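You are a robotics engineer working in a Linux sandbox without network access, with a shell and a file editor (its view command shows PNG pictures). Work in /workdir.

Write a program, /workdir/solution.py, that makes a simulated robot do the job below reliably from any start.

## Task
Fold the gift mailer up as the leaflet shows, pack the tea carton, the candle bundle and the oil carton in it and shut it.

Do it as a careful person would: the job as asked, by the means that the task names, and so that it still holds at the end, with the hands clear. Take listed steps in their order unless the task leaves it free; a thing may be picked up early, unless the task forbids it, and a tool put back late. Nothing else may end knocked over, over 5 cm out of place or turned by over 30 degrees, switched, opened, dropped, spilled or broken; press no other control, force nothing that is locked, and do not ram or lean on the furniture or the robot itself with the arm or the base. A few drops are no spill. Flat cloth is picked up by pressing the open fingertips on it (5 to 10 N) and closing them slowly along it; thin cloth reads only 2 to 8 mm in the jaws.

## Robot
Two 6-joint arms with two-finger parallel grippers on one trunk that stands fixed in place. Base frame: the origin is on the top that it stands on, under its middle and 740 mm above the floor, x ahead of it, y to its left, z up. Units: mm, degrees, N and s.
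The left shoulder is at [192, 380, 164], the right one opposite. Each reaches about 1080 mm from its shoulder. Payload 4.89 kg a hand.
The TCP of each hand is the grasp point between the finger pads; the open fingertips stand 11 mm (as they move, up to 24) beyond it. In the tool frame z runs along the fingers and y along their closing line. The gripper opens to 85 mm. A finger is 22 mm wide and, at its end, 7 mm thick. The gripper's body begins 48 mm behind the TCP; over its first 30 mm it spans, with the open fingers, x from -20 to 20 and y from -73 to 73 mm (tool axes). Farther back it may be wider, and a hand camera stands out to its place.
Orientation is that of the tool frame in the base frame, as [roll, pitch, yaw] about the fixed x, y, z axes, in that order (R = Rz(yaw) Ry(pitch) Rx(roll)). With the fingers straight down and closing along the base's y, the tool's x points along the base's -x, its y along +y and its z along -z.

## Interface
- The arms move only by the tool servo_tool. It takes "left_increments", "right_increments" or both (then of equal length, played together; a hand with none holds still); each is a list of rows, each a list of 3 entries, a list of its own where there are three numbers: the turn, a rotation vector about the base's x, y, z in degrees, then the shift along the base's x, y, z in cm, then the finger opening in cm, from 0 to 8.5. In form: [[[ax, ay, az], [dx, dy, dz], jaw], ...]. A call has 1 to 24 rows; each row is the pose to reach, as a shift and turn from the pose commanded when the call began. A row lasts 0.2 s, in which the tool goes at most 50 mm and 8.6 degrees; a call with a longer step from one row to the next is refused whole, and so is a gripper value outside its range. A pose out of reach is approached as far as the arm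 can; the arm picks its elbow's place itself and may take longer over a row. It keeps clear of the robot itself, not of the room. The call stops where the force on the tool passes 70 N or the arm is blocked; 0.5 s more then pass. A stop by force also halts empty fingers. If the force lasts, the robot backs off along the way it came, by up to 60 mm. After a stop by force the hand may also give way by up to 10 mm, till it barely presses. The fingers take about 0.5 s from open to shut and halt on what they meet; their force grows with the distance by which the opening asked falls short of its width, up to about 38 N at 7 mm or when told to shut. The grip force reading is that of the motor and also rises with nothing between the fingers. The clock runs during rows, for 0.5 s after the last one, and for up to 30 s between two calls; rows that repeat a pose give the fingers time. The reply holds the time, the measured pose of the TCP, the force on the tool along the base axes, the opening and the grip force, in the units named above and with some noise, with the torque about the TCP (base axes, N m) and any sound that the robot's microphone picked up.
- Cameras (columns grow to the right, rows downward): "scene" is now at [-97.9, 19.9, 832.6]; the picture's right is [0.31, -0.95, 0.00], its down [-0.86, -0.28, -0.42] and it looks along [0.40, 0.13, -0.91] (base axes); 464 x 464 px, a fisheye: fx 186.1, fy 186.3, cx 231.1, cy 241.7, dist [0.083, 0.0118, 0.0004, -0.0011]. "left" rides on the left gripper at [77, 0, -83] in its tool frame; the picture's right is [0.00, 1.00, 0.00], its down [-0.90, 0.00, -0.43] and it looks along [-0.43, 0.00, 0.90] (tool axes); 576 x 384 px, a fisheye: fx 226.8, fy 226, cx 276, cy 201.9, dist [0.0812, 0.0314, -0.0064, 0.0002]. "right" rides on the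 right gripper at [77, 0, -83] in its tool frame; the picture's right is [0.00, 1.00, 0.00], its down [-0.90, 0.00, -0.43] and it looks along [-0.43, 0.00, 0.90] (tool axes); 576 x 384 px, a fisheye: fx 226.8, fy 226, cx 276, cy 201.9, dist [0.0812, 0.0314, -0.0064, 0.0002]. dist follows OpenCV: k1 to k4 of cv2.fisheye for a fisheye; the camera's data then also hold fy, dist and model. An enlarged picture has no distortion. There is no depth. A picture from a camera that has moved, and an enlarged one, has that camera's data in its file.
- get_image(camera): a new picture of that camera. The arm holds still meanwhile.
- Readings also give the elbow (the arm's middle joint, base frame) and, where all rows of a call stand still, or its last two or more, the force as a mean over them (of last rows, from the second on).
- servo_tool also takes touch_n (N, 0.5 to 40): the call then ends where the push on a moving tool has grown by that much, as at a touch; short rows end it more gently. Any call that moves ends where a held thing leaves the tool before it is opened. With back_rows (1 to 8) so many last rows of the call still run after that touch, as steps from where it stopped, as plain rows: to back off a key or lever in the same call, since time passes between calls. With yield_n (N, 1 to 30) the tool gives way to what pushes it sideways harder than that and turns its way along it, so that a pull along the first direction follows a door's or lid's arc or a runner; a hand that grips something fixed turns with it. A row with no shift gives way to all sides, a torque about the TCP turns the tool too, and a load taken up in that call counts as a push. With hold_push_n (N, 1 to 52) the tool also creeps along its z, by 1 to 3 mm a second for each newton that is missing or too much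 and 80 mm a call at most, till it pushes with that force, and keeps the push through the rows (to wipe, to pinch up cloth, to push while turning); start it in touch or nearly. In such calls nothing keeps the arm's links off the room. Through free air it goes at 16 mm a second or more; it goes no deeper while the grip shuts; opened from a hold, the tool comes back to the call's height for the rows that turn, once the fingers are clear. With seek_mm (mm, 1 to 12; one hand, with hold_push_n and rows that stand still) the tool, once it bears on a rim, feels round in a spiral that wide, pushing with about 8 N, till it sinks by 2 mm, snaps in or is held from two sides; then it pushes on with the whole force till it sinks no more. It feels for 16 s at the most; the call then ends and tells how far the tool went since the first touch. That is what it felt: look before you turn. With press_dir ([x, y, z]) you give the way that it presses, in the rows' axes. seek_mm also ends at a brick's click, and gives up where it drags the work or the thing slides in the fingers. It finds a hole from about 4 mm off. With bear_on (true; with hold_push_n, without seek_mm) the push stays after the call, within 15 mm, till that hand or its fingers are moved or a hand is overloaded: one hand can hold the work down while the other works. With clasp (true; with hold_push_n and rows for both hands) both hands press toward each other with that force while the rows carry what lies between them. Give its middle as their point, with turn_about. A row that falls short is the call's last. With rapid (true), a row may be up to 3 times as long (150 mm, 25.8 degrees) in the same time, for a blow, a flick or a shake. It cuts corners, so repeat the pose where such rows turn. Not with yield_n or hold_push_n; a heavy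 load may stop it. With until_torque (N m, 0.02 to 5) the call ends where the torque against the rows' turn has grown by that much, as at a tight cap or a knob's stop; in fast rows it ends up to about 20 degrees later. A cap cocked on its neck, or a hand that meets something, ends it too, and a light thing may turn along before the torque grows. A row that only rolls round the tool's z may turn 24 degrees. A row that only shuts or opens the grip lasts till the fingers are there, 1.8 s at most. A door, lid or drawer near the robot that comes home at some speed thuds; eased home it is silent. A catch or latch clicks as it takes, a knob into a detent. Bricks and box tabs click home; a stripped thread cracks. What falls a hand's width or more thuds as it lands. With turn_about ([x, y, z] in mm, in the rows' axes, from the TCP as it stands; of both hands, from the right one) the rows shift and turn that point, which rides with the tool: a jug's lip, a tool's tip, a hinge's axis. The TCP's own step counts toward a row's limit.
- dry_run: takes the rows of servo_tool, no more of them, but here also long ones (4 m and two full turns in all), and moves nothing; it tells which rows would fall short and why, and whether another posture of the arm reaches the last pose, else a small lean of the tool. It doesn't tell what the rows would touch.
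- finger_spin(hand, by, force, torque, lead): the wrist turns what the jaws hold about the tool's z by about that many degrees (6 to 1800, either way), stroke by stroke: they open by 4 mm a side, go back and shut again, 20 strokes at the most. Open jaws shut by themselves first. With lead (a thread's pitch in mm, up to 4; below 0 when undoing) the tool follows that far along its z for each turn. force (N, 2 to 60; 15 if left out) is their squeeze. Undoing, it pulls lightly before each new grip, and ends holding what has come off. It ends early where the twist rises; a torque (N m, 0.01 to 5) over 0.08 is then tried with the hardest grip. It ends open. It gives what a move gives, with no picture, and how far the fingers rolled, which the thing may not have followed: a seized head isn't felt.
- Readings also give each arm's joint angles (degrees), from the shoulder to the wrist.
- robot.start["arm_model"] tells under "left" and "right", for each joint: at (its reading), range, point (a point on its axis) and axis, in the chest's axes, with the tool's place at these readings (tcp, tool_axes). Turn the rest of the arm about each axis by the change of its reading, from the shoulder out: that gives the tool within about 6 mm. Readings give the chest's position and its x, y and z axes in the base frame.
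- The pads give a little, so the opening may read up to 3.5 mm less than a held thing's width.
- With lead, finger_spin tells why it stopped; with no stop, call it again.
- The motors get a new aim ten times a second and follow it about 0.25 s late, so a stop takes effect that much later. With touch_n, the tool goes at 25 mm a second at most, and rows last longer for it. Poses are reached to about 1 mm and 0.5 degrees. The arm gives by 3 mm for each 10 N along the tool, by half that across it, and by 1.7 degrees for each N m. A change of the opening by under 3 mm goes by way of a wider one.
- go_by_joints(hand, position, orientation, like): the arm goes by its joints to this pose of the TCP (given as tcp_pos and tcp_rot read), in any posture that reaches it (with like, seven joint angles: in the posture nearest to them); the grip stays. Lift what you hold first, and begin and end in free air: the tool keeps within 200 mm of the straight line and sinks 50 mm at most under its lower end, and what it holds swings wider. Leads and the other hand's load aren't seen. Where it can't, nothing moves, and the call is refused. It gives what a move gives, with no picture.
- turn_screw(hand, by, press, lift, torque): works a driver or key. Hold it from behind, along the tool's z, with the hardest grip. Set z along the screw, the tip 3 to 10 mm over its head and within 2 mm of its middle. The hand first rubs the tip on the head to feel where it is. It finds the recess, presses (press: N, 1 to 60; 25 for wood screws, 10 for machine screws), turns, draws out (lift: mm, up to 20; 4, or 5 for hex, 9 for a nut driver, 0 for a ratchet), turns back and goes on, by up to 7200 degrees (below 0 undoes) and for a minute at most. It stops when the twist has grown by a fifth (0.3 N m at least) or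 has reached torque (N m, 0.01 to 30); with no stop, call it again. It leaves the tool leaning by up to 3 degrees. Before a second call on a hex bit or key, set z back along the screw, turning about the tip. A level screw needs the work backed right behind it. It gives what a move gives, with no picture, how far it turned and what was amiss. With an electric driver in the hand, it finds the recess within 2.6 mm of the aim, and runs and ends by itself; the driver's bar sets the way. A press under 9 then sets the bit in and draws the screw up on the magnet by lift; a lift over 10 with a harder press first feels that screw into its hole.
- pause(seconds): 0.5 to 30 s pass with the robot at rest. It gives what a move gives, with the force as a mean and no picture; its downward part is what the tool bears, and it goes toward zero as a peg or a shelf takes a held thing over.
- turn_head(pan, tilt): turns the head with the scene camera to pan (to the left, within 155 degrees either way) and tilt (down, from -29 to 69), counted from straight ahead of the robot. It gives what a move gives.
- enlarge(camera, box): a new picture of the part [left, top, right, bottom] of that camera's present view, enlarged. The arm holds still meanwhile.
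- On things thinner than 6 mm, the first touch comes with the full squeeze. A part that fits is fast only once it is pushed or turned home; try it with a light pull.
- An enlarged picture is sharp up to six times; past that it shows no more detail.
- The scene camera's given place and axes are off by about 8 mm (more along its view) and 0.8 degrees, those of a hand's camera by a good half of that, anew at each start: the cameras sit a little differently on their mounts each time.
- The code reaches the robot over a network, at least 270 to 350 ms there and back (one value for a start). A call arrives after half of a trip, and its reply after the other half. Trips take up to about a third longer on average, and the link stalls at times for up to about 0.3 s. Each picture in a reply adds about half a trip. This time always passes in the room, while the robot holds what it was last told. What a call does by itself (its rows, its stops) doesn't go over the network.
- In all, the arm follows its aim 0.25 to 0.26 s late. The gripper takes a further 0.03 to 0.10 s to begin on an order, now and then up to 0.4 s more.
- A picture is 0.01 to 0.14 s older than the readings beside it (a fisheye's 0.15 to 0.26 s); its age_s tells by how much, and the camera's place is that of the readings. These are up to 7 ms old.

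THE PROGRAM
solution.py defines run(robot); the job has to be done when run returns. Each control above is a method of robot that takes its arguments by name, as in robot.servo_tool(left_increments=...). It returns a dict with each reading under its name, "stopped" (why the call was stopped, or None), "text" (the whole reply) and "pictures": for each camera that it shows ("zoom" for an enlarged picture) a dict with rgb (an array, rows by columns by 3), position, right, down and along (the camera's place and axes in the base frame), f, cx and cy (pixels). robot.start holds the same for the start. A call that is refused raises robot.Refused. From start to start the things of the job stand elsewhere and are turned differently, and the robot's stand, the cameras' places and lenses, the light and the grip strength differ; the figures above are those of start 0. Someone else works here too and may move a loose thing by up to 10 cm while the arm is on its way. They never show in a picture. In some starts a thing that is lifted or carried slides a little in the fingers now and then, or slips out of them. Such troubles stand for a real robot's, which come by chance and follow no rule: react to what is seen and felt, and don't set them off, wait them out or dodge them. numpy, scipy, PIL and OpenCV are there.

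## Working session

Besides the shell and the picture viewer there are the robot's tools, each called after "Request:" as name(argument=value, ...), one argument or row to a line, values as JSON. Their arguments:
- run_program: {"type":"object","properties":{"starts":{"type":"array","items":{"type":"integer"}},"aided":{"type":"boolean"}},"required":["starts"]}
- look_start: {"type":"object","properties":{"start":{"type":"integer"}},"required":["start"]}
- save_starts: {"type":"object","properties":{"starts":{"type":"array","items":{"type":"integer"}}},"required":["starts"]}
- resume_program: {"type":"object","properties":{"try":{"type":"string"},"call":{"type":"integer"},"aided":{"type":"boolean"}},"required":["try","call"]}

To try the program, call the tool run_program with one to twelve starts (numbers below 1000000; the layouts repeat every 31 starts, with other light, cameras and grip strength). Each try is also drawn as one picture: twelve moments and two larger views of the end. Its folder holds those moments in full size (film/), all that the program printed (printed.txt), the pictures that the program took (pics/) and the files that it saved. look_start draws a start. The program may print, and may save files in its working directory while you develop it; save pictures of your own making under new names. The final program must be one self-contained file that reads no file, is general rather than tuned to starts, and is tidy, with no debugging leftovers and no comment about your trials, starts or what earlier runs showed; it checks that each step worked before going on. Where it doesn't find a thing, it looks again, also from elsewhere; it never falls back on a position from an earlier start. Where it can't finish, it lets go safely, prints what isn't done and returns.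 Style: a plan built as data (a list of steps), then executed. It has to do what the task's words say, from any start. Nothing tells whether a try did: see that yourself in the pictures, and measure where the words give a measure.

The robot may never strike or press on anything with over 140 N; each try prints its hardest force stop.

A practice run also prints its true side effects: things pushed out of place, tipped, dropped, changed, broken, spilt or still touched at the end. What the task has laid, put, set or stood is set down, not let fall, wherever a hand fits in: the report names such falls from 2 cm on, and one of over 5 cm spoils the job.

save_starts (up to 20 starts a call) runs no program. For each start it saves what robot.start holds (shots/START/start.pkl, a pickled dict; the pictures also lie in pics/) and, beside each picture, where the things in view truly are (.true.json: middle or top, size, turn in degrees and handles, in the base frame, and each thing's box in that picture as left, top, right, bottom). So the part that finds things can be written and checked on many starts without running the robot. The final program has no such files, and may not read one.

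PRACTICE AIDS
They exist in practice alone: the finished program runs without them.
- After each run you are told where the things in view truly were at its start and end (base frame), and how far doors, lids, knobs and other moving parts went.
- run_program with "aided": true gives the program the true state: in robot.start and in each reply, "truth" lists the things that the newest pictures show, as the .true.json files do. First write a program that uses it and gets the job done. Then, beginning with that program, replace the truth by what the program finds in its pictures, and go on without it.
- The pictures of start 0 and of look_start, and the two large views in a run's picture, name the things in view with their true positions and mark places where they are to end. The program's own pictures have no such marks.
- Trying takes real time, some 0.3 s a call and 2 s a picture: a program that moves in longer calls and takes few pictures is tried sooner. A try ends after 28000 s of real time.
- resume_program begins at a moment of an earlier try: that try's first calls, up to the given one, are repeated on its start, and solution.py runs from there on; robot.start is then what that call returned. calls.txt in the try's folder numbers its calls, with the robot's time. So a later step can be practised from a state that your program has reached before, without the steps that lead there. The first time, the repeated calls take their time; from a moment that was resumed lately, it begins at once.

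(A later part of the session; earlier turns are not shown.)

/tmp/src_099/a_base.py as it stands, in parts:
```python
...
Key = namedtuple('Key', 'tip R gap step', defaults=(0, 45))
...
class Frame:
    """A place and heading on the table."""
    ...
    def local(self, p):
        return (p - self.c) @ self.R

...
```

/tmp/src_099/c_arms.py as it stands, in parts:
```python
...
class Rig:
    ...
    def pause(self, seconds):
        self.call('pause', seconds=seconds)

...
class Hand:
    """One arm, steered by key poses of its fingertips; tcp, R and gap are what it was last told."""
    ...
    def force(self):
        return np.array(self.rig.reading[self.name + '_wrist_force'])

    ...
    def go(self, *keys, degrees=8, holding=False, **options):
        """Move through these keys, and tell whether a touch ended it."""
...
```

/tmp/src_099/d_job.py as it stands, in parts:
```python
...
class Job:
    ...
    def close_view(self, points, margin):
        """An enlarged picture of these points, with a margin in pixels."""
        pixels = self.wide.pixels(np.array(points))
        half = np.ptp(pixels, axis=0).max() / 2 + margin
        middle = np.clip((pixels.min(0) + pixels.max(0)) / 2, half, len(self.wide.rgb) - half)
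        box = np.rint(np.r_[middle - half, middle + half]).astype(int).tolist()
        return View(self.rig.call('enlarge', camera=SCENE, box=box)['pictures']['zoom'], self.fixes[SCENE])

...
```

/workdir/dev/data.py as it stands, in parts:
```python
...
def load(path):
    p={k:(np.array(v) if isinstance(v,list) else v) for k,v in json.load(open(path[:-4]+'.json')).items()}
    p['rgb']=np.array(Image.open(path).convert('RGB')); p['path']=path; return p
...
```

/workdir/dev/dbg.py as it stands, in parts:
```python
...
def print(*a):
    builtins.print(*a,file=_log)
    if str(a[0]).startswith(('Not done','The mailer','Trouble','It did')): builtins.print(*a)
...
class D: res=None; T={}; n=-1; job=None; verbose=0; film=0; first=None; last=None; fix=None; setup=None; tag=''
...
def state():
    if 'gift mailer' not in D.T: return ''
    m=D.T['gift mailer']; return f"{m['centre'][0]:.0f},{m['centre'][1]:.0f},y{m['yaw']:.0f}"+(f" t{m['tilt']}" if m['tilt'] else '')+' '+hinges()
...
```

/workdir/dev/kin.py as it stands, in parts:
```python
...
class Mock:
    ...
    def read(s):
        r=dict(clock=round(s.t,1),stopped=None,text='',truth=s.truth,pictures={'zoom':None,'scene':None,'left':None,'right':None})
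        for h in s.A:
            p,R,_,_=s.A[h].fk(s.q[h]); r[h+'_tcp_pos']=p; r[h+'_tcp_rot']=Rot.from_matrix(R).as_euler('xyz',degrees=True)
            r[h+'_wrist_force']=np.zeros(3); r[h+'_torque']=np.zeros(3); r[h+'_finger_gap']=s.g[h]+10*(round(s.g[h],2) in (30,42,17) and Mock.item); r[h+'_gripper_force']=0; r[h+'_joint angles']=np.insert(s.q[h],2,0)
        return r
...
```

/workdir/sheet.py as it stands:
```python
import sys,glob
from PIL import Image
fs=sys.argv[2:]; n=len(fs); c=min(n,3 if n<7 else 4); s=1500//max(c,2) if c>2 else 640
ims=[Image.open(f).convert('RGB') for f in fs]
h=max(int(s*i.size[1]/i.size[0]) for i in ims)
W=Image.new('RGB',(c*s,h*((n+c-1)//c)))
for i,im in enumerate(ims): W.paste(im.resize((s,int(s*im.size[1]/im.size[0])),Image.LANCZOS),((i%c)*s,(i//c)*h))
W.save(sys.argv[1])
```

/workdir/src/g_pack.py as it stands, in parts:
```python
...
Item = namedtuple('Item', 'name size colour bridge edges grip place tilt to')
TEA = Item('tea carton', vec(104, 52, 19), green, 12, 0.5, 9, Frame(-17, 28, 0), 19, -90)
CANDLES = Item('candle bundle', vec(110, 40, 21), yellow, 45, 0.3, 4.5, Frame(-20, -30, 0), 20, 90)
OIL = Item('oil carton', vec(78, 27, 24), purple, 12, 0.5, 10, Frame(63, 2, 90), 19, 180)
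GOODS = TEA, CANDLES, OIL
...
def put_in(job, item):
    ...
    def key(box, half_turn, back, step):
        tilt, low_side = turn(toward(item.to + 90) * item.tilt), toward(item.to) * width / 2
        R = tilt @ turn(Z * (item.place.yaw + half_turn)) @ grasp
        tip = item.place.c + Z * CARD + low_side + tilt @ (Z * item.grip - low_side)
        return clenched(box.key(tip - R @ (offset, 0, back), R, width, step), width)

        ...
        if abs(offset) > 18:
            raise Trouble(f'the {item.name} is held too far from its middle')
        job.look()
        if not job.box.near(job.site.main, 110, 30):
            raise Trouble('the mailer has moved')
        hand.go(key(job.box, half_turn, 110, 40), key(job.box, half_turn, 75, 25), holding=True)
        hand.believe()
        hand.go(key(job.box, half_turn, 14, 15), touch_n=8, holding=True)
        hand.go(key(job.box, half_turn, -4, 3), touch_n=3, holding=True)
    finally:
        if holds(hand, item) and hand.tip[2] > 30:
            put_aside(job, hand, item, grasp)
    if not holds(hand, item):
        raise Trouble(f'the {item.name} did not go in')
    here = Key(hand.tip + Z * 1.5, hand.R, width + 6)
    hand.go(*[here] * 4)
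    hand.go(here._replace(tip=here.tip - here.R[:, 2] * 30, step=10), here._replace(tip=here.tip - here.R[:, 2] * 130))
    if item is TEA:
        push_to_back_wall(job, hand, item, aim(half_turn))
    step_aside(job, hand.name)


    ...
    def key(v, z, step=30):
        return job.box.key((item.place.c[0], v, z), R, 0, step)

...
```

```bash
cd /workdir && cut -c1-170 runs/100_start151/log.txt; ls runs/100_start151/pics | tr '\n' ' '
```

```text
[1] t=750 ok resume 
  [3] L:-618,19,139 F(0,0,0) g65 R:225,-3,190 F(-0,1,1) g0  | 279,-1,y-91 B89 F87 LBE90 LFE90 LI97 LO90 LT82 L-29 RBE90 RFE90 RI100 RO90 RT80 T12
  [5] L:-598,-6,125 F(1,-0,-0) g65 R:225,-3,190 F(1,-1,0) g0  | 279,-1,y-91 
  [7] find can [2.0, -1.0, 0.0] 1.1
  [7] find oil [4.0, -1.0, -1.0] 0.8
  [7] room [44.0, 79.0]
  [9] L:-596,-6,53 F(1,-0,-0) g65 R:225,-3,190 F(-0,0,0) g0  | 279,-1,y-91 
  [11] L:-598,-5,8 F(0,0,4) g62 R:225,-3,190 F(-1,-0,0) g0 touch | 279,-1,y-91 
  [13] L:-597,-4,11 F(-0,0,0) g40 R:225,-3,190 F(1,-0,-1) g0  | 279,-1,y-91 
  [15] L:-597,-4,36 F(-0,-0,0) g40 R:225,-3,190 F(-1,0,0) g0  | 279,-1,y-91 
  [17] L:-255,-12,64 F(0,-0,-1) g40 R:225,-3,190 F(2,-0,1) g0  | 279,-1,y-91 
  [19] L:-190,-19,121 F(1,0,0) g40 R:225,-3,190 F(-0,-0,0) g0  | 279,-1,y-91 
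   in hand [ 1.8 -0.3  1.3] 2.3
  [21] off can 0.0 [-1.7, -0.1, -7.1]
  [24] L:-19,-1,85 F(0,0,-0) g40 R:226,-2,190 F(0,-1,1) g0  | 279,-1,y-91 
  [26] L:-21,-24,28 F(1,-0,-0) g40 R:226,-2,190 F(0,-0,0) g0  | 279,-1,y-91 
  [28] L:-21,-24,26 F(1,-1,-1) g40 R:226,-2,190 F(1,0,-0) g0 touch | 279,-1,y-91 
  [30] L:-20,-23,28 F(0,0,0) g46 R:226,-2,190 F(0,-0,0) g0  | 286,-1,y-91 
  [32] L:-22,21,150 F(-0,-0,-0) g46 R:226,-2,190 F(0,-1,-1) g0  | 286,-1,y-91 
  [34] L:-229,-0,186 F(0,0,-0) g0 R:226,-2,190 F(-1,0,-0) g0  | 286,-1,y-91 
  [36] find can [4.0, 3.0, -1.0] 2.2
[36] t=797 ok pack the candle bundle tea [-14, 34, 13] y0 t0 | can [-21, -28, 13] y0 t0
  [38] L:-635,-91,121 F(0,0,0) g51 R:225,-11,190 F(1,1,1) g0  | 286,-1,y-91 
  [40] find oil [2.0, 1.0, -0.0] 0.6
  [40] room [86.0, 86.0]
  [42] L:-605,-90,48 F(-0,0,0) g51 R:225,-11,190 F(0,1,-1) g0  | 286,-1,y-91 
  [44] L:-606,-89,11 F(-0,1,1) g51 R:225,-11,190 F(0,0,-0) g0 touch | 286,-1,y-91 
  [46] L:-605,-89,18 F(-1,-1,-1) g27 R:225,-11,190 F(-1,-0,0) g0  | 286,-1,y-91 
  [48] L:-605,-89,43 F(-0,-1,-2) g27 R:225,-11,190 F(-1,-0,0) g0  | 286,-1,y-91 
  [50] L:-255,11,41 F(-0,-0,-0) g27 R:225,-11,190 F(0,-1,0) g0  | 286,-1,y-91 
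  [52] L:-256,10,22 F(1,1,1) g27 R:225,-11,190 F(-0,-1,-0) g0 touch | 286,-1,y-91 
  [54] L:-256,10,22 F(0,0,1) g47 R:225,-11,190 F(-0,0,0) g0  | 286,-1,y-91 
  [56] L:-257,11,142 F(-1,-0,-0) g47 R:225,-11,190 F(0,-1,0) g0  | 286,-1,y-91 
  [58] L:-254,12,124 F(1,-0,-0) g52 R:225,-11,190 F(0,-1,0) g0  | 286,-1,y-91 
  [60] find oil [-2.0, 1.0, -1.0] 1.3
  [60] room [86.0, 86.0]
  [62] L:-256,6,50 F(-0,0,-1) g52 R:225,-11,190 F(0,1,-0) g0  | 286,-1,y-91 
  [64] L:-257,8,0 F(-1,2,1) g52 R:225,-11,190 F(-1,-1,1) g0 touch | 286,-1,y-91 
  [66] L:-256,8,9 F(-0,-0,0) g27 R:225,-11,190 F(-1,-0,-1) g0  | 286,-1,y-91 
  [68] L:-258,8,35 F(-0,-0,-1) g27 R:225,-11,190 F(-0,0,1) g0  | 286,-1,y-91 
  [70] L:-189,-21,119 F(0,-0,-1) g27 R:225,-11,190 F(-0,-1,0) g0  | 286,-1,y-91 
   in hand [  2.6   0.2 183.1] 3.3
  [72] off oil 0.0 [-1.8, 0.4, -2.9]
  [75] L:34,3,87 F(1,1,-1) g27 R:226,-10,190 F(-0,-1,0) g0  | 286,-1,y-91 
  [77] L:55,2,31 F(2,0,-1) g27 R:226,-10,190 F(-0,0,-0) g0  | 286,-1,y-91 
  [79] L:56,2,28 F(0,-0,-0) g27 R:226,-10,190 F(0,0,1) g0 touch | 286,-1,y-91 
  [81] L:56,2,30 F(-0,-0,-0) g33 R:226,-10,190 F(-1,0,-0) g0  | 286,-1,y-91 
  [83] L:14,2,152 F(-1,-1,0) g33 R:226,-10,190 F(0,-0,0) g0  | 286,-1,y-91 
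  [85] L:-230,-1,192 F(-0,1,-0) g0 R:226,-10,190 F(-0,-0,0) g0  | 286,-1,y-91 
  [87] find oil [5.0, 1.0, 3.0] 1.2
[87] t=865 ok pack the oil carton tea [-17, 34, 13] y0 t0 | can [-21, -28, 13] y0 t0 | oil [61, 3, 15] y90 t0
The mailer is folded, packed and shut.
  [89] L:-790,51,301 F(0,-0,1) g0 R:226,-11,190 F(0,-0,0) g0  | 286,-1,y-91 
  [91] L:-790,51,301 F(-0,0,0) g0 R:788,76,299 F(0,0,1) g0  | 286,-1,y-91 
349_zoom.json 349_zoom.png 350_scene.json 350_scene.png 352_zoom.json 352_zoom.png 354_zoom.json 354_zoom.png 356_left.json 356_left.png 358_zoom.json 358_zoom.png 360_zoom.json 360_zoom.png 362_zoom.json 362_zoom.png 364_zoom.json 364_zoom.png 366_zoom.json 366_zoom.png 368_zoom.json 368_zoom.png 370_left.json 370_left.png 371_zoom.json 371_zoom.png 373_zoom.json 373_zoom.png 375_zoom.json 375_zoom.png 377_zoom.json 377_zoom.png 380_zoom.json 380_zoom.png 382_zoom.json 382_zoom.png 384_zoom.json 384_zoom.png 385_zoom.json 385_zoom.png 386_zoom.json 386_zoom.png 388_zoom.json 388_zoom.png 390_left.json 390_left.png 392_zoom.json 392_zoom.png 394_zoom.json 394_zoom.png 396_zoom.json 396_zoom.png 398_zoom.json 398_zoom.png 400_zoom.json 400_zoom.png 402_zoom.json 402_zoom.png 404_zoom.json 404_zoom.png 406_zoom.json 406_zoom.png 408_zoom.json 408_zoom.png 411_left.json 411_left.png 413_zoom.json 413_zoom.png 415_zoom.json 415_zoom.png 417_zoom.json 417_zoom.png 419_zoom.json 419_zoom.png 421_zoom.json 421_zoom.png 423_left.json 423_left.png 424_zoom.json 424_zoom.png 426_zoom.json 426_zoom.png 428_zoom.json 428_zoom.png 430_zoom.json 430_zoom.png 432_zoom.json 432_zoom.png 434_zoom.json 434_zoom.png 436_zoom.json 436_zoom.png 437_zoom.json 437_zoom.png 438_zoom.json 438_zoom.png 440_zoom.json 440_zoom.png 443_zoom.json 443_zoom.png 
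```

```bash
cd /workdir && python3 - <<'E'
import json,glob
for f in sorted(glob.glob('runs/100_start151/snap_*.json')):
    n=int(f[-8:-5])
    if n in (12,14,16,25,27,29,31,45,47,49,51,53,55,57,65,67,76,78,80,82):
        s=json.load(open(f)); 
        print(n,[ (t['name'][:3],t['centre'],t['tilt'],t['foot_top_z']) for t in s['truth'] if t['name'] in('candle bundle','oil carton')], s['read']['left_tcp_pos'], s['read']['left_finger_gap'])
E
python3 sheet.py /tmp/a.png runs/100_start151/pics/{375,377,380,382,426,428,430,432}_zoom.png; ls runs/100_start151; tail -5 runs/100_start151/calls.txt; head -3 runs/100_start151/calls.txt
```

```text
calls.txt
film
film.png
log.txt
pics
printed.txt
snap_001.json
snap_003.json
snap_005.json
snap_007.json
snap_009.json
snap_011.json
snap_013.json
snap_015.json
snap_017.json
snap_019.json
snap_021.json
snap_022.json
snap_024.json
snap_026.json
snap_028.json
snap_030.json
snap_032.json
snap_034.json
snap_035.json
snap_036.json
snap_038.json
snap_040.json
snap_042.json
snap_044.json
snap_046.json
snap_048.json
snap_050.json
snap_052.json
snap_054.json
snap_056.json
snap_058.json
snap_060.json
snap_062.json
snap_064.json
snap_066.json
snap_068.json
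snap_070.json
snap_072.json
snap_073.json
snap_075.json
snap_077.json
snap_079.json
snap_081.json
snap_083.json
snap_085.json
snap_086.json
snap_087.json
snap_089.json
snap_091.json
solution.py
386 866.6 s enlarge
387 872.3 s servo_tool
388 872.5 s enlarge
389 878.4 s servo_tool
390 878.7 s enlarge
1 5.5 s servo_tool
2 7.5 s servo_tool
3 9.4 s turn_head
```

```bash
cd /workdir && python3 - <<'E'
import json,glob
for f in sorted(glob.glob('runs/100_start151/snap_*.json')):
    n=int(f[-8:-5])
    if n in (13,15,24,26,28,30,32,46,48,50,52,54,56,66,68,75,77,79,81):
        s=json.load(open(f)); 
        print(n,[ (t['name'][:3],t['centre'],t['tilt'],t['foot_top_z']) for t in s['truth'] if t['name'] in('candle bundle','oil carton')], s['read']['left_tcp_pos'], s['read']['left_finger_gap'])
E
sed -n 322,330p runs/100_start151/calls.txt
```

```text
13 [('can', [285.0, 597.0, 19.0], 0, [9.0, 29.0]), ('oil', [203.0, 605.0, 20.0], 0, [8.0, 32.0])] [285.4, 596.1, 33.7] 39.5
15 [('can', [285.0, 597.0, 44.0], 0, [33.0, 54.0]), ('oil', [203.0, 605.0, 20.0], 0, [8.0, 32.0])] [285.1, 595.7, 58.8] 39.5
24 [('can', [280.0, 18.0, 92.0], 20, [75.0, 109.0]), ('oil', [203.0, 605.0, 20.0], 0, [8.0, 32.0])] [285.5, 19.2, 105.5] 39.5
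26 [('can', [258.0, 20.0, 35.0], 20, [18.0, 52.0]), ('oil', [203.0, 605.0, 20.0], 0, [8.0, 32.0])] [263.2, 21.4, 49.0] 39.5
28 [('can', [258.0, 20.0, 33.0], 20, [16.0, 50.0]), ('oil', [203.0, 605.0, 20.0], 0, [8.0, 32.0])] [263.1, 21.3, 47.0] 39.5
30 [('can', [258.0, 20.0, 13.0], 0, [3.0, 24.0]), ('oil', [203.0, 605.0, 20.0], 0, [8.0, 32.0])] [263.1, 20.1, 48.0] 46.4
32 [('can', [258.0, 20.0, 13.0], 0, [3.0, 24.0]), ('oil', [203.0, 605.0, 20.0], 0, [8.0, 32.0])] [307.4, 21.3, 170.5] 46.4
46 [('can', [258.0, 20.0, 13.0], 0, [3.0, 24.0]), ('oil', [205.0, 605.0, 21.0], 0, [9.0, 33.0])] [205.7, 611.3, 40.8] 26.8
48 [('can', [258.0, 20.0, 13.0], 0, [3.0, 24.0]), ('oil', [205.0, 605.0, 45.0], 0, [33.0, 57.0])] [205.5, 611.1, 65.3] 26.8
50 [('can', [258.0, 20.0, 13.0], 0, [3.0, 24.0]), ('oil', [299.0, 254.0, 31.0], 3, [17.0, 44.0])] [305.3, 250.9, 63.3] 27.3
52 [('can', [258.0, 20.0, 13.0], 0, [3.0, 24.0]), ('oil', [299.0, 254.0, 13.0], 3, [0.0, 26.0])] [304.7, 251.1, 45.1] 27.3
54 [('can', [258.0, 20.0, 13.0], 0, [3.0, 24.0]), ('oil', [299.0, 254.0, 12.0], 0, [0.0, 24.0])] [303.9, 252.0, 42.9] 46.9
56 [('can', [258.0, 20.0, 13.0], 0, [3.0, 24.0]), ('oil', [299.0, 254.0, 12.0], 0, [0.0, 24.0])] [304.7, 252.5, 162.7] 46.9
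66 [('can', [258.0, 20.0, 13.0], 0, [3.0, 24.0]), ('oil', [299.0, 254.0, 12.0], 0, [0.0, 24.0])] [297.3, 254.6, 32.8] 26.8
68 [('can', [258.0, 20.0, 13.0], 0, [3.0, 24.0]), ('oil', [299.0, 256.0, 38.0], 0, [26.0, 50.0])] [298.0, 256.6, 58.6] 26.8
75 [('can', [258.0, 20.0, 13.0], 0, [3.0, 24.0]), ('oil', [290.0, -33.0, 90.0], 19, [74.0, 106.0])] [288.0, -26.7, 109.7] 26.8
77 [('can', [258.0, 20.0, 13.0], 0, [3.0, 24.0]), ('oil', [288.0, -55.0, 34.0], 19, [18.0, 49.0])] [286.5, -48.0, 53.1] 26.8
79 [('can', [258.0, 20.0, 13.0], 0, [3.0, 24.0]), ('oil', [288.0, -56.0, 31.0], 19, [15.0, 46.0])] [286.5, -49.0, 50.0] 26.8
81 [('can', [258.0, 20.0, 13.0], 0, [3.0, 24.0]), ('oil', [288.0, -62.0, 15.0], 0, [3.0, 27.0])] [286.6, -49.1, 51.6] 33.0
322 783.4 s servo_tool
323 783.7 s enlarge
324 787.1 s servo_tool
325 787.4 s enlarge
326 788.8 s servo_tool
327 789.1 s enlarge
328 790.8 s servo_tool
329 791.1 s enlarge
330 793.2 s servo_tool
```

```bash
cd /workdir && cp src/g_pack.py /tmp/g_pack.bak && python3 - <<'E'
p='/workdir/src/g_pack.py'; s=open(p).read()
s=s.replace("""        hand.go(key(job.box, half_turn, -4, 3), touch_n=3, holding=True)
""","""        print('BEFORE', job.rig.reading['text'][:700])
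        for k in range(6):
            print('RES', hand.go(key(job.box, half_turn, -4, 3), touch_n=3, holding=True))
            print('TEXT', job.rig.reading['text'][:(700 if k == 0 else 120)])
            job.rig.pause(0.5); print('   force', hand.force, job.rig.reading[hand.name + '_torque'])
""")
open(p,'w').write(s)
E
python3 dev/rs.py 'D.verbose=2; D.film=160; TRIES=1' "099_start151:299:pack the candle:pack the oil"; cp /tmp/g_pack.bak src/g_pack.py
```

```text
(no output)
```

Request:
resume_program(
  try="099_start151",
  call=299,
  aided=true,
)

```text
start 151: the program ran to its end; ended at 913 s after 123 calls; force stops 0; side effects: none; picture: runs/101_start151/film.png
truly, at the start (base frame, mm): gift mailer middle [200.0, 227.0, 2.0], turned 113.0 degrees; tea carton middle [123.0, 613.0, 18.0], turned 87.0 degrees; gift mailer inside top [197.0, 225.0, 3.0], turned 113.0 degrees; candle bundle middle [283.0, 598.0, 18.0], turned 82.0 degrees; oil carton middle [203.0, 605.0, 20.0], turned 87.0 degrees; gift mailer left front ear middle [335.0, 151.0, 2.0], turned to -0.0 degrees (shut 90.0, open 0.0); gift mailer left inner wall middle [281.0, 37.0, 2.0], turned to 0.0 degrees (shut 90.0, open 0.0); gift mailer left wall top middle [267.0, 71.0, 2.0], turned to 0.0 degrees (shut 90.0, open 0.0); gift mailer left outer wall middle [252.0, 105.0, 2.0], turned to 0.0 degrees (shut 90.0, open 0.0); gift mailer front wall middle [288.0, 264.0, 2.0], turned to 0.0 degrees (shut 90.0, open 0.0); gift mailer left back ear middle [162.0, 77.0, 2.0], turned to 0.0 degrees (shut 90.0, open 0.0)
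truly, at the end (base frame, mm): gift mailer middle [283.0, -1.0, 2.0], turned -92.0 degrees; tea carton middle [315.0, 19.0, 13.0], turned -93.0 degrees; gift mailer inside top [287.0, -1.0, 3.0], turned -92.0 degrees; candle bundle middle [251.0, 20.0, 13.0], turned -91.0 degrees; oil carton middle [285.0, -61.0, 15.0], turned -1.0 degrees; order board middle [208.0, 605.0, 4.0], turned 85.0 degrees
truly, parts that move: gift mailer left front ear turns from 90 (shut) to 0 (open) degrees: -0 at the start, -0 to 89.7 on the way, 89.7 at the end; gift mailer left inner wall turns from 90 (shut) to 0 (open) degrees: 0 at the start, 0 to 96.9 on the way, 96.9 at the end; gift mailer left wall top turns from 90 (shut) to 0 (open) degrees: 0 at the start, 0 to 82.5 on the way, 82.5 at the end; gift mailer left outer wall turns from 90 (shut) to 0 (open) degrees: 0 at the start, 0 to 89.6 on the way, 89.6 at the end; gift mailer front wall turns from 90 (shut) to 0 (open) degrees: 0 at the start, 0 to 86.6 on the way, 83.8 at the end; gift mailer left back ear turns from 90 (shut) to 0 (open) degrees: 0 at the start, 0 to 0 on the way, 0 at the end; gift mailer right lid wing turns from 90 (shut) to 0 (open) degrees: -0.7 at the start, -0.7 to -0.7 on the way, -0.7 at the end; gift mailer left lid wing turns from 90 (shut) to 0 (open) degrees: 0.2 at the start, 0.2 to 0.2 on the way, 0.2 at the end
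The mailer is folded, packed and shut.
```

```bash
cd /workdir; d=$(ls -d runs/*_start151 | tail -1); echo $d; grep -v "R:22.*R:22" $d/log.txt | sed -n '/off can/,/ok pack the candle/p;/off oil/,/ok pack the oil/p' | cut -c1-420 | sed 's/ R:22[^|]*|/ |/'
```

```text
runs/101_start151
  [21] off can 0.0 [-2.4, 0.3, -7.8]
  [24] L:-19,-1,85 F(0,-0,-0) g40 | 279,-1,y-91 
  [26] L:-21,-23,27 F(-0,-1,-0) g40 | 279,-1,y-91 
BEFORE clock: 787.1
left_tcp_pos: [263.6, 21.1, 48.3]
left_tcp_rot: [-160.1, 0.1, 88.8]
left_wrist_force: [-0.5, 0.4, -0.5]
left_torque: [-0.01, 0.01, 0.01]
left_finger_gap: 39.5
left_gripper_force: 32.8
left_joint angles: [38.7, 13.2, 0.0, 121.2, 118.4, 78.0, -54.2]
left_elbow: [132.4, 353.7, 577.3]
right_tcp_pos: [271.9, -230.2, 213.2]
right_tcp_rot: [173.0, 6.9, -136.0]
right_wrist_force: [-0.4, 0.2, -0.2]
right_torque: [-0.02, -0.01, 0.0]
right_finger_gap: 0.0
right_gripper_force: 32.3
right_joint angles: [3.7, -39.2, 0.0, 135.5, 97.0, 80.2, -40.6]
right_elbow: [-206.8, -430.3, 493.1]
left joints allow a turn about the tool's z of: [120.0, -230.0]
chest position: [-0.0, 0.1, 164.0]
chest axes: 
  [28] L:-21,-25,25 F(1,-1,-1) g40 | 279,-1,y-91 
RES True
TEXT clock: 788.9
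left_tcp_pos: [262.3, 21.4, 45.8]
left_tcp_rot: [-160.0, 0.0, 88.8]
left_wrist_force: [-1.0, -0.6, -0.6]
left_torque: [0.0, 0.0, -0.01]
left_finger_gap: 39.5
left_gripper_force: 33.1
left_joint angles: [38.7, 13.4, 0.0, 121.5, 118.8, 77.9, -54.2]
left_elbow: [130.5, 351.1, 578.1]
right_tcp_pos: [271.9, -230.2, 213.2]
right_tcp_rot: [173.0, 6.9, -136.0]
right_wrist_force: [-0.6, -0.5, -0.6]
right_torque: [-0.02, 0.0, -0.03]
right_finger_gap: 0.0
right_gripper_force: 32.4
right_joint angles: [3.7, -39.2, 0.0, 135.5, 97.0, 80.2, -40.6]
right_elbow: [-207.3, -431.6, 494.2]
left joints allow a turn about the tool's z of: [120.0, -230.0]
chest position: [-0.0, 0.1, 164.0]
chest axes: 
   force [-0.4  0.  -0.4] [0.02, 0.01, 0.0]
  [31] L:-20,-25,24 F(-0,-1,0) g40 | 279,-1,y-91 
RES True
TEXT clock: 791.8
left_tcp_pos: [262.1, 20.2, 45.3]
left_tcp_rot: [-160.0, 0.1, 88.8]
left_wrist_force: [-0.8, 0.1, 0.0]
left
   force [-1.5  0.  -0.1] [0.02, -0.02, -0.03]
  [34] L:-20,-25,24 F(0,-1,1) g40 | 279,-1,y-91 
RES True
TEXT clock: 794.7
left_tcp_pos: [262.0, 20.2, 45.1]
left_tcp_rot: [-160.0, 0.1, 88.8]
left_wrist_force: [-0.7, -0.4, 1.1]
lef
   force [-0.8  1.1 -0.2] [-0.01, -0.01, -0.03]
  [37] L:-20,-28,11 F(-0,-0,1) g40 | 281,-1,y-91 
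RES True
TEXT clock: 798.4
left_tcp_pos: [258.7, 20.5, 32.4]
left_tcp_rot: [-160.1, 0.1, 88.8]
left_wrist_force: [-0.1, 0.1, 0.6]
left
   force [-0.4  0.1  1.2] [-0.03, -0.02, 0.0]
  [40] L:-20,-28,11 F(-1,1,1) g40 | 281,-1,y-91 
RES True
TEXT clock: 801.5
left_tcp_pos: [258.7, 20.4, 32.4]
left_tcp_rot: [-160.1, -0.2, 88.9]
left_wrist_force: [0.6, 0.7, 1.0]
left
   force [ 0.8  0.3 -0.1] [0.01, -0.01, 0.04]
  [43] L:-20,-28,11 F(0,1,1) g40 | 281,-1,y-91 
RES True
TEXT clock: 804.5
left_tcp_pos: [258.7, 20.4, 32.4]
left_tcp_rot: [-160.1, -0.2, 88.9]
left_wrist_force: [0.6, -0.5, 1.4]
lef
   force [ 0.1 -1.3  1.3] [-0.05, -0.04, -0.01]
  [46] L:-20,-28,13 F(-1,-2,2) g46 | 284,-1,y-91 F84
  [48] L:-19,18,137 F(-1,0,-0) g46 | 283,-1,y-92 
  [50] L:-230,1,191 F(0,-1,0) g0 | 283,-1,y-92 
  [52] find can [4.0, 2.0, -1.0] 2.3
[52] t=814 ok pack the candle bundle tea [-14, 32, 13] y-1 t0 | can [-20, -33, 13] y1 t0
  [88] off oil 0.0 [-2.7, 0.0, -0.1]
  [91] L:34,2,88 F(0,-0,-0) g27 | 283,-1,y-92 
  [93] L:55,2,31 F(-1,-0,-1) g27 | 283,-1,y-92 
BEFORE clock: 873.9
left_tcp_pos: [283.0, -47.8, 53.1]
left_tcp_rot: [-161.1, 0.1, 178.5]
left_wrist_force: [-0.3, 0.8, -0.7]
left_torque: [0.01, 0.01, -0.01]
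left_finger_gap: 27.0
left_gripper_force: 35.7
left_joint angles: [42.6, 13.7, 0.0, 130.3, 156.7, 75.9, 42.7]
left_elbow: [129.3, 347.6, 575.5]
right_tcp_pos: [271.9, -230.1, 213.2]
right_tcp_rot: [173.0, 6.9, -136.0]
right_wrist_force: [0.2, 0.7, 0.4]
right_torque: [-0.01, -0.01, 0.02]
right_finger_gap: 0.0
right_gripper_force: 32.5
right_joint angles: [3.8, -39.2, 0.0, 135.5, 97.0, 80.2, -40.6]
right_elbow: [-209.2, -432.0, 491.8]
left joints allow a turn about the tool's z of: [210.0, -130.0]
chest position: [-0.0, 0.1, 164.0]
chest axes: 
  [95] L:56,3,28 F(-0,0,-0) g27 | 283,-1,y-92 
RES True
TEXT clock: 875.7
left_tcp_pos: [284.1, -48.9, 49.8]
left_tcp_rot: [-161.0, 0.0, 178.5]
left_wrist_force: [0.2, 0.2, -0.1]
left_torque: [0.01, 0.02, -0.02]
left_finger_gap: 27.0
left_gripper_force: 36.0
left_joint angles: [42.7, 14.3, 0.0, 130.1, 157.2, 75.9, 42.7]
left_elbow: [132.4, 343.6, 576.3]
right_tcp_pos: [271.9, -230.1, 213.2]
right_tcp_rot: [173.0, 6.9, -136.0]
right_wrist_force: [0.4, -0.4, -0.2]
right_torque: [-0.02, 0.01, 0.01]
right_finger_gap: 0.0
right_gripper_force: 32.2
right_joint angles: [3.8, -39.2, 0.0, 135.5, 97.0, 80.2, -40.6]
right_elbow: [-209.2, -432.0, 491.8]
left joints allow a turn about the tool's z of: [210.0, -130.0]
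chest position: [-0.0, 0.1, 164.0]
chest axes: 
   force [ 0.2 -0.5 -0.7] [-0.01, -0.02, 0.0]
  [98] L:56,3,27 F(0,0,-0) g27 | 283,-1,y-92 
RES True
TEXT clock: 878.6
left_tcp_pos: [284.2, -49.0, 49.7]
left_tcp_rot: [-161.0, 0.0, 178.5]
left_wrist_force: [0.3, -0.4, -0.3]
l
   force [0.2 0.  0. ] [-0.05, 0.01, 0.0]
  [101] L:56,3,27 F(-0,-1,0) g27 | 283,-1,y-92 
RES True
TEXT clock: 881.5
left_tcp_pos: [284.3, -49.1, 49.6]
left_tcp_rot: [-161.1, 0.0, 178.5]
left_wrist_force: [-0.8, 0.5, 0.5]
le
   force [ 0.2 -0.4  0.5] [-0.04, 0.0, 0.0]
  [104] L:56,3,24 F(-1,-0,1) g27 | 283,-1,y-92 
RES True
TEXT clock: 884.5
left_tcp_pos: [284.3, -49.3, 46.6]
left_tcp_rot: [-161.2, 0.0, 178.3]
left_wrist_force: [0.0, 1.0, 0.7]
lef
   force [0.  0.2 0.2] [0.03, 0.01, 0.02]
  [107] L:57,3,24 F(-1,-0,2) g27 | 283,-1,y-92 
RES True
TEXT clock: 887.5
left_tcp_pos: [284.1, -49.5, 46.6]
left_tcp_rot: [-161.2, 0.0, 178.3]
left_wrist_force: [-0.3, 0.6, 1.6]
le
   force [ 0.1 -0.2 -0.7] [-0.01, -0.02, -0.04]
  [110] L:56,2,24 F(-1,-0,1) g27 | 283,-1,y-92 
RES True
TEXT clock: 890.4
left_tcp_pos: [283.2, -49.4, 46.6]
left_tcp_rot: [-161.2, 0.0, 178.3]
left_wrist_force: [-0.2, 0.7, 1.3]
le
   force [-0.5  0.3  0.6] [0.03, 0.01, 0.02]
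  [113] L:56,2,25 F(0,-2,1) g33 | 283,-1,y-92 
  [115] L:16,3,148 F(-1,1,-0) g33 | 283,-1,y-92 
  [117] L:-230,0,189 F(0,-0,-0) g0 | 283,-1,y-92 
  [119] find oil [3.0, 1.0, 2.0] 0.9
[119] t=899 ok pack the oil carton tea [-21, 31, 13] y-1 t0 | can [-20, -33, 13] y1 t0 | oil [60, 4, 15] y91 t0
```

```bash
cd /workdir && python3 - <<'E'
import json,glob
for n in (28,37,46,95,104):
    s=json.load(open(f'runs/101_start151/snap_{n:03d}.json'))
    print(n,[ (t['name'][:3],t['centre'],t['tilt'],t['foot_top_z']) for t in s['truth'] if t['name'] in('candle bundle','oil carton','tea carton')], s['read']['left_tcp_pos'], s['read']['left_finger_gap'])
E
ls runs/101_start151/pics | grep png | tr '\n' ' '; grep -rn "knuckle" src/*.py dev/*.py mock.py | head
```

```text
28 [('tea', [313.0, 12.0, 13.0], 0, [3.0, 22.0]), ('can', [257.0, 19.0, 32.0], 27, [13.0, 50.0]), ('oil', [203.0, 605.0, 20.0], 0, [8.0, 32.0])] [262.3, 21.4, 45.8] 39.5
37 [('tea', [316.0, 12.0, 13.0], 0, [3.0, 22.0]), ('can', [254.0, 19.0, 18.0], 27, [0.0, 37.0]), ('oil', [203.0, 605.0, 20.0], 0, [8.0, 32.0])] [258.7, 20.5, 32.4] 39.5
46 [('tea', [319.0, 12.0, 13.0], 0, [3.0, 22.0]), ('can', [249.0, 19.0, 13.0], 0, [3.0, 24.0]), ('oil', [203.0, 605.0, 20.0], 0, [8.0, 32.0])] [258.6, 20.4, 32.9] 45.7
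95 [('tea', [315.0, 13.0, 12.0], 0, [3.0, 22.0]), ('can', [251.0, 20.0, 13.0], 0, [3.0, 24.0]), ('oil', [287.0, -56.0, 28.0], 19, [12.0, 45.0])] [284.1, -48.9, 49.8] 27.0
104 [('tea', [315.0, 14.0, 13.0], 0, [3.0, 22.0]), ('can', [251.0, 20.0, 13.0], 0, [3.0, 24.0]), ('oil', [287.0, -57.0, 25.0], 19, [9.0, 41.0])] [284.3, -49.3, 46.6] 27.0
350_zoom.png 351_scene.png 353_zoom.png 355_zoom.png 357_left.png 359_zoom.png 361_zoom.png 363_zoom.png 365_zoom.png 367_zoom.png 369_zoom.png 371_left.png 372_zoom.png 374_zoom.png 376_zoom.png 378_zoom.png 382_zoom.png 385_zoom.png 388_zoom.png 391_zoom.png 394_zoom.png 397_zoom.png 399_zoom.png 401_zoom.png 402_zoom.png 403_zoom.png 405_zoom.png 407_left.png 409_zoom.png 411_zoom.png 413_zoom.png 416_zoom.png 418_zoom.png 420_zoom.png 422_zoom.png 424_zoom.png 426_zoom.png 428_left.png 430_zoom.png 432_zoom.png 434_zoom.png 436_zoom.png 438_zoom.png 440_left.png 441_zoom.png 443_zoom.png 445_zoom.png 447_zoom.png 451_zoom.png 454_zoom.png 457_zoom.png 460_zoom.png 463_zoom.png 466_zoom.png 468_zoom.png 470_zoom.png 471_zoom.png 472_zoom.png 474_zoom.png 476_zoom.png src/f_fold.py:182:    # Where the knuckles have to pass the other ear, the way back is higher and tighter.
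src/g_pack.py:6:# so that the knuckles clear the walls.
```

```bash
cd /workdir && python3 sheet.py /tmp/a.png runs/101_start151/pics/{378,388,447,457}_zoom.png && python3 -c "
from PIL import Image; print(Image.open('/tmp/a.png').size)"
```

```text
(1500, 1000)
```

View /tmp/a.png

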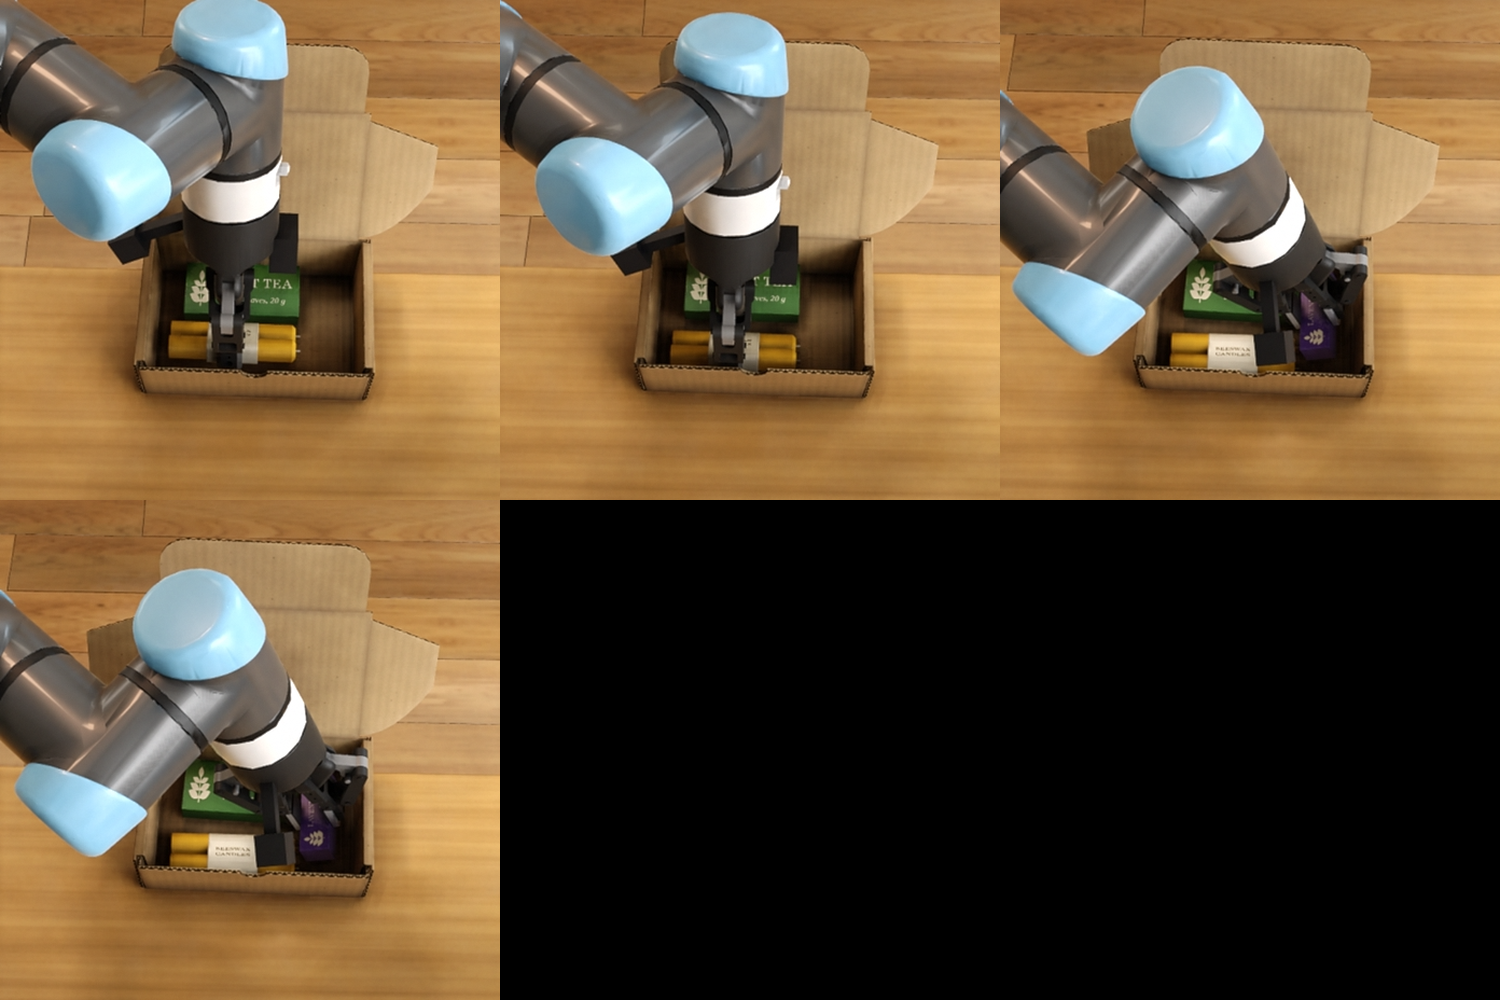

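```bash
cd /workdir && python3 - <<'E'
p='/workdir/src/g_pack.py'; s=open(p).read()
a="""        hand.go(key(job.box, half_turn, -4, 3), touch_n=3, holding=True)
"""
assert a in s
s=s.replace(a,"""        hand.shift(0 * Z, 10, hold_push_n=4, holding=True)
""")
s=s.replace("Frame(63, 2, 90), 19, 180)","Frame(63, 2, 90), 23, 180)")
open(p,'w').write(s)
E
cat >> dev/dbg.py <<'E'
_sh=Hand.shift
def shift(self,by,rows=1,**o):
    r=_sh(self,by,rows,**o)
    if o.get('hold_push_n') and o.get('holding'):
        B=D.job.box; D.job.close_view([B(u,v,20) for u in(-130,130) for v in(-100,100)],4); n=D.tag[9:]; t=D.T[n]
        print(f'  [{D.n}] set {n[:3]} tip',B.local(self.tip).round().astype(int).tolist(),'F',(self.force@B.R).round().astype(int).tolist(),'foot',t['foot_top_z'][0] if t['n']==D.n else '?','mid',t['centre'][2],'tilt',t['tilt'],state())
    return r
Hand.shift=shift
E
python3 dev/rs.py 'D.verbose=2; D.film=160; TRIES=1' "099_start151:299:pack the candle:pack the oil"
```

```text
(no output)
```

Request:
resume_program(
  try="099_start151",
  call=299,
  aided=true,
)

```text
start 151: the program ran to its end; ended at 884 s after 93 calls; force stops 0; side effects: none; picture: runs/102_start151/film.png
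truly, at the start (base frame, mm): gift mailer middle [200.0, 227.0, 2.0], turned 113.0 degrees; tea carton middle [123.0, 613.0, 18.0], turned 87.0 degrees; gift mailer inside top [197.0, 225.0, 3.0], turned 113.0 degrees; candle bundle middle [283.0, 598.0, 18.0], turned 82.0 degrees; oil carton middle [203.0, 605.0, 20.0], turned 87.0 degrees; gift mailer left front ear middle [335.0, 151.0, 2.0], turned to -0.0 degrees (shut 90.0, open 0.0); gift mailer left inner wall middle [281.0, 37.0, 2.0], turned to 0.0 degrees (shut 90.0, open 0.0); gift mailer left wall top middle [267.0, 71.0, 2.0], turned to 0.0 degrees (shut 90.0, open 0.0); gift mailer left outer wall middle [252.0, 105.0, 2.0], turned to 0.0 degrees (shut 90.0, open 0.0); gift mailer front wall middle [288.0, 264.0, 2.0], turned to 0.0 degrees (shut 90.0, open 0.0); gift mailer left back ear middle [162.0, 77.0, 2.0], turned to 0.0 degrees (shut 90.0, open 0.0)
truly, at the end (base frame, mm): gift mailer middle [285.0, 2.0, 2.0], turned -91.0 degrees; tea carton middle [319.0, 17.0, 13.0], turned -91.0 degrees; gift mailer inside top [289.0, 2.0, 3.0], turned -91.0 degrees; candle bundle middle [256.0, 22.0, 13.0], turned -91.0 degrees; oil carton middle [289.0, -59.0, 15.0], turned 0.0 degrees; order board middle [208.0, 605.0, 4.0], turned 85.0 degrees
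truly, parts that move: gift mailer left front ear turns from 90 (shut) to 0 (open) degrees: -0 at the start, -0 to 89.5 on the way, 89.5 at the end; gift mailer left inner wall turns from 90 (shut) to 0 (open) degrees: 0 at the start, 0 to 96.9 on the way, 96.9 at the end; gift mailer left wall top turns from 90 (shut) to 0 (open) degrees: 0 at the start, 0 to 82.5 on the way, 82.5 at the end; gift mailer left outer wall turns from 90 (shut) to 0 (open) degrees: 0 at the start, 0 to 89.6 on the way, 89.6 at the end; gift mailer front wall turns from 90 (shut) to 0 (open) degrees: 0 at the start, 0 to 86.6 on the way, 86.6 at the end; gift mailer left back ear turns from 90 (shut) to 0 (open) degrees: 0 at the start, 0 to 0 on the way, 0 at the end; gift mailer right lid wing turns from 90 (shut) to 0 (open) degrees: -0.7 at the start, -0.7 to -0.7 on the way, -0.7 at the end; gift mailer left lid wing turns from 90 (shut) to 0 (open) degrees: 0.2 at the start, 0.2 to 0.2 on the way, 0.2 at the end
The mailer is folded, packed and shut.
```

```bash
cd /workdir; d=$(ls -d runs/*_start151 | tail -1); echo $d; cat $d/log.txt | sed -n '/off can/,/ok pack the candle/p;/off oil/,/ok pack the oil/p' | cut -c1-220 | sed 's/ R:22[^|]*|/ |/'
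```

```text
runs/102_start151
  [21] off can 0.0 [-1.5, 0.4, -6.9]
  [24] L:-20,-1,85 F(-1,-0,1) g40 | 279,-1,y-91 
  [26] L:-20,-23,27 F(-0,-1,-1) g40 | 279,-1,y-91 
  [28] L:-20,-25,25 F(0,-2,5) g40 | 279,-1,y-91 
  [29] set can tip [-20, -25, 25] F [0, -2, 5] foot 14.0 mid 31.0 tilt 20 279,-1,y-91 
  [31] L:-20,-25,26 F(1,-1,0) g46 | 285,-1,y-91 
  [33] L:-21,21,147 F(0,-0,1) g46 | 285,-1,y-91 
  [35] L:-230,0,190 F(-0,0,1) g0 | 285,-1,y-91 
  [37] find can [5.0, 3.0, -1.0] 2.5
[37] t=800 ok pack the candle bundle tea [-14, 34, 13] y0 t0 | can [-19, -30, 13] y0 t0
  [73] off oil 0.0 [-1.1, -0.5, -2.5]
  [76] L:26,-0,86 F(-0,0,0) g27 | 285,-1,y-91 RBE90
  [78] L:54,4,31 F(0,-0,-1) g27 | 285,-1,y-91 
  [80] L:55,4,29 F(-0,-1,2) g27 | 285,-1,y-91 
  [81] set oil tip [55, 4, 29] F [0, -1, 2] foot 15.0 mid 31.0 tilt 23 285,-1,y-91 
  [83] L:56,3,30 F(1,0,2) g33 | 285,2,y-91 
  [85] L:6,3,148 F(0,0,-1) g33 | 285,2,y-91 
  [87] L:-230,-1,188 F(-0,0,0) g0 | 285,2,y-91 
  [89] find oil [3.0, 1.0, 2.0] 0.7
[89] t=870 ok pack the oil carton tea [-16, 34, 13] y0 t0 | can [-19, -29, 13] y0 t0 | oil [61, 5, 15] y91 t0
```

```bash
cd /workdir && python3 - <<'E'
p='/workdir/src/g_pack.py'; s=open(p).read()
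s=s.replace("Frame(63, 2, 90), 23, 180)","Frame(65, 6, 90), 19, 180)").replace("Frame(-17, 28, 0)","Frame(-25, 28, 0)").replace("Frame(-20, -30, 0)","Frame(-21, -34, 0)").replace("hold_push_n=4, holding","hold_push_n=5, holding")
open(p,'w').write(s)
E
python3 dev/rs.py 'D.verbose=2; D.film=160; TRIES=1' "099_start151:299:pack the candle:pack the candle"
```

```text
(no output)
```

Request:
resume_program(
  try="099_start151",
  call=299,
  aided=true,
)

```text
start 151: the program ran to its end; ended at 813 s after 41 calls; force stops 0; side effects: none; picture: runs/103_start151/film.png
truly, at the start (base frame, mm): gift mailer middle [200.0, 227.0, 2.0], turned 113.0 degrees; tea carton middle [123.0, 613.0, 18.0], turned 87.0 degrees; gift mailer inside top [197.0, 225.0, 3.0], turned 113.0 degrees; candle bundle middle [283.0, 598.0, 18.0], turned 82.0 degrees; oil carton middle [203.0, 605.0, 20.0], turned 87.0 degrees; gift mailer left front ear middle [335.0, 151.0, 2.0], turned to -0.0 degrees (shut 90.0, open 0.0); gift mailer left inner wall middle [281.0, 37.0, 2.0], turned to 0.0 degrees (shut 90.0, open 0.0); gift mailer left wall top middle [267.0, 71.0, 2.0], turned to 0.0 degrees (shut 90.0, open 0.0); gift mailer left outer wall middle [252.0, 105.0, 2.0], turned to 0.0 degrees (shut 90.0, open 0.0); gift mailer front wall middle [288.0, 264.0, 2.0], turned to 0.0 degrees (shut 90.0, open 0.0); gift mailer left back ear middle [162.0, 77.0, 2.0], turned to 0.0 degrees (shut 90.0, open 0.0)
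truly, at the end (base frame, mm): gift mailer middle [273.0, 0.0, 2.0], turned -91.0 degrees; tea carton middle [304.0, 12.0, 13.0], turned -92.0 degrees; gift mailer inside top [277.0, -1.0, 3.0], turned -91.0 degrees; candle bundle middle [244.0, 22.0, 13.0], turned -91.0 degrees; oil carton middle [203.0, 605.0, 20.0], turned 87.0 degrees; order board middle [208.0, 605.0, 4.0], turned 85.0 degrees
truly, parts that move: gift mailer left front ear turns from 90 (shut) to 0 (open) degrees: -0 at the start, -0 to 89.5 on the way, 89.5 at the end; gift mailer left inner wall turns from 90 (shut) to 0 (open) degrees: 0 at the start, 0 to 96.9 on the way, 96.8 at the end; gift mailer left wall top turns from 90 (shut) to 0 (open) degrees: 0 at the start, 0 to 82.5 on the way, 82.5 at the end; gift mailer left outer wall turns from 90 (shut) to 0 (open) degrees: 0 at the start, 0 to 89.6 on the way, 89.6 at the end; gift mailer front wall turns from 90 (shut) to 0 (open) degrees: 0 at the start, 0 to 86.6 on the way, 85.3 at the end; gift mailer left back ear turns from 90 (shut) to 0 (open) degrees: 0 at the start, 0 to 0 on the way, 0 at the end; gift mailer right lid wing turns from 90 (shut) to 0 (open) degrees: -0.7 at the start, -0.7 to -0.7 on the way, -0.7 at the end; gift mailer left lid wing turns from 90 (shut) to 0 (open) degrees: 0.2 at the start, 0.2 to 0.2 on the way, 0.2 at the end
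The mailer is folded, packed and shut.
```

```bash
cd /workdir; d=$(ls -d runs/*_start151 | tail -1); echo $d; cat $d/log.txt | sed -n '/off can/,/ok pack the candle/p;/off oil/,/ok pack the oil/p' | cut -c1-220 | sed 's/ R:22[^|]*|/ |/'
```

```text
runs/103_start151
  [21] off can 0.0 [-1.2, 0.1, -7.3]
  [24] L:-20,-5,85 F(0,0,-0) g39 | 279,-1,y-91 
  [26] L:-23,-27,27 F(0,0,0) g39 | 279,-1,y-91 
  [28] L:-22,-33,11 F(0,2,2) g39 | 279,-1,y-91 
  [29] set can tip [-22, -33, 11] F [0, 2, 2] foot 4.0 mid 18.0 tilt 11 279,-1,y-91 
  [31] L:-22,-33,12 F(0,-1,0) g45 | 279,0,y-91 
  [33] L:-22,12,135 F(-0,0,-0) g46 | 273,0,y-91 
  [35] L:-230,0,191 F(-0,-1,-0) g0 | 273,0,y-91 
  [37] find can [4.0, 2.0, -1.0] 2.0
[37] t=799 ok pack the candle bundle tea [-13, 31, 13] y-1 t0 | can [-21, -29, 13] y0 t0
```

```bash
cd /workdir && python3 - <<'E'
p='/workdir/src/g_pack.py'; s=open(p).read()
a="here = Key(hand.tip + Z * 1.5, hand.R, width + 6)"
assert a in s
s=s.replace(a,"here = Key(hand.tip - hand.R[:, 2] * 4, hand.R, width + 4)")
open(p,'w').write(s)
E
python3 dev/rs.py 'D.verbose=2; D.film=160; TRIES=1' "099_start151:299:pack the candle:pack the oil"
```

```text
(no output)
```

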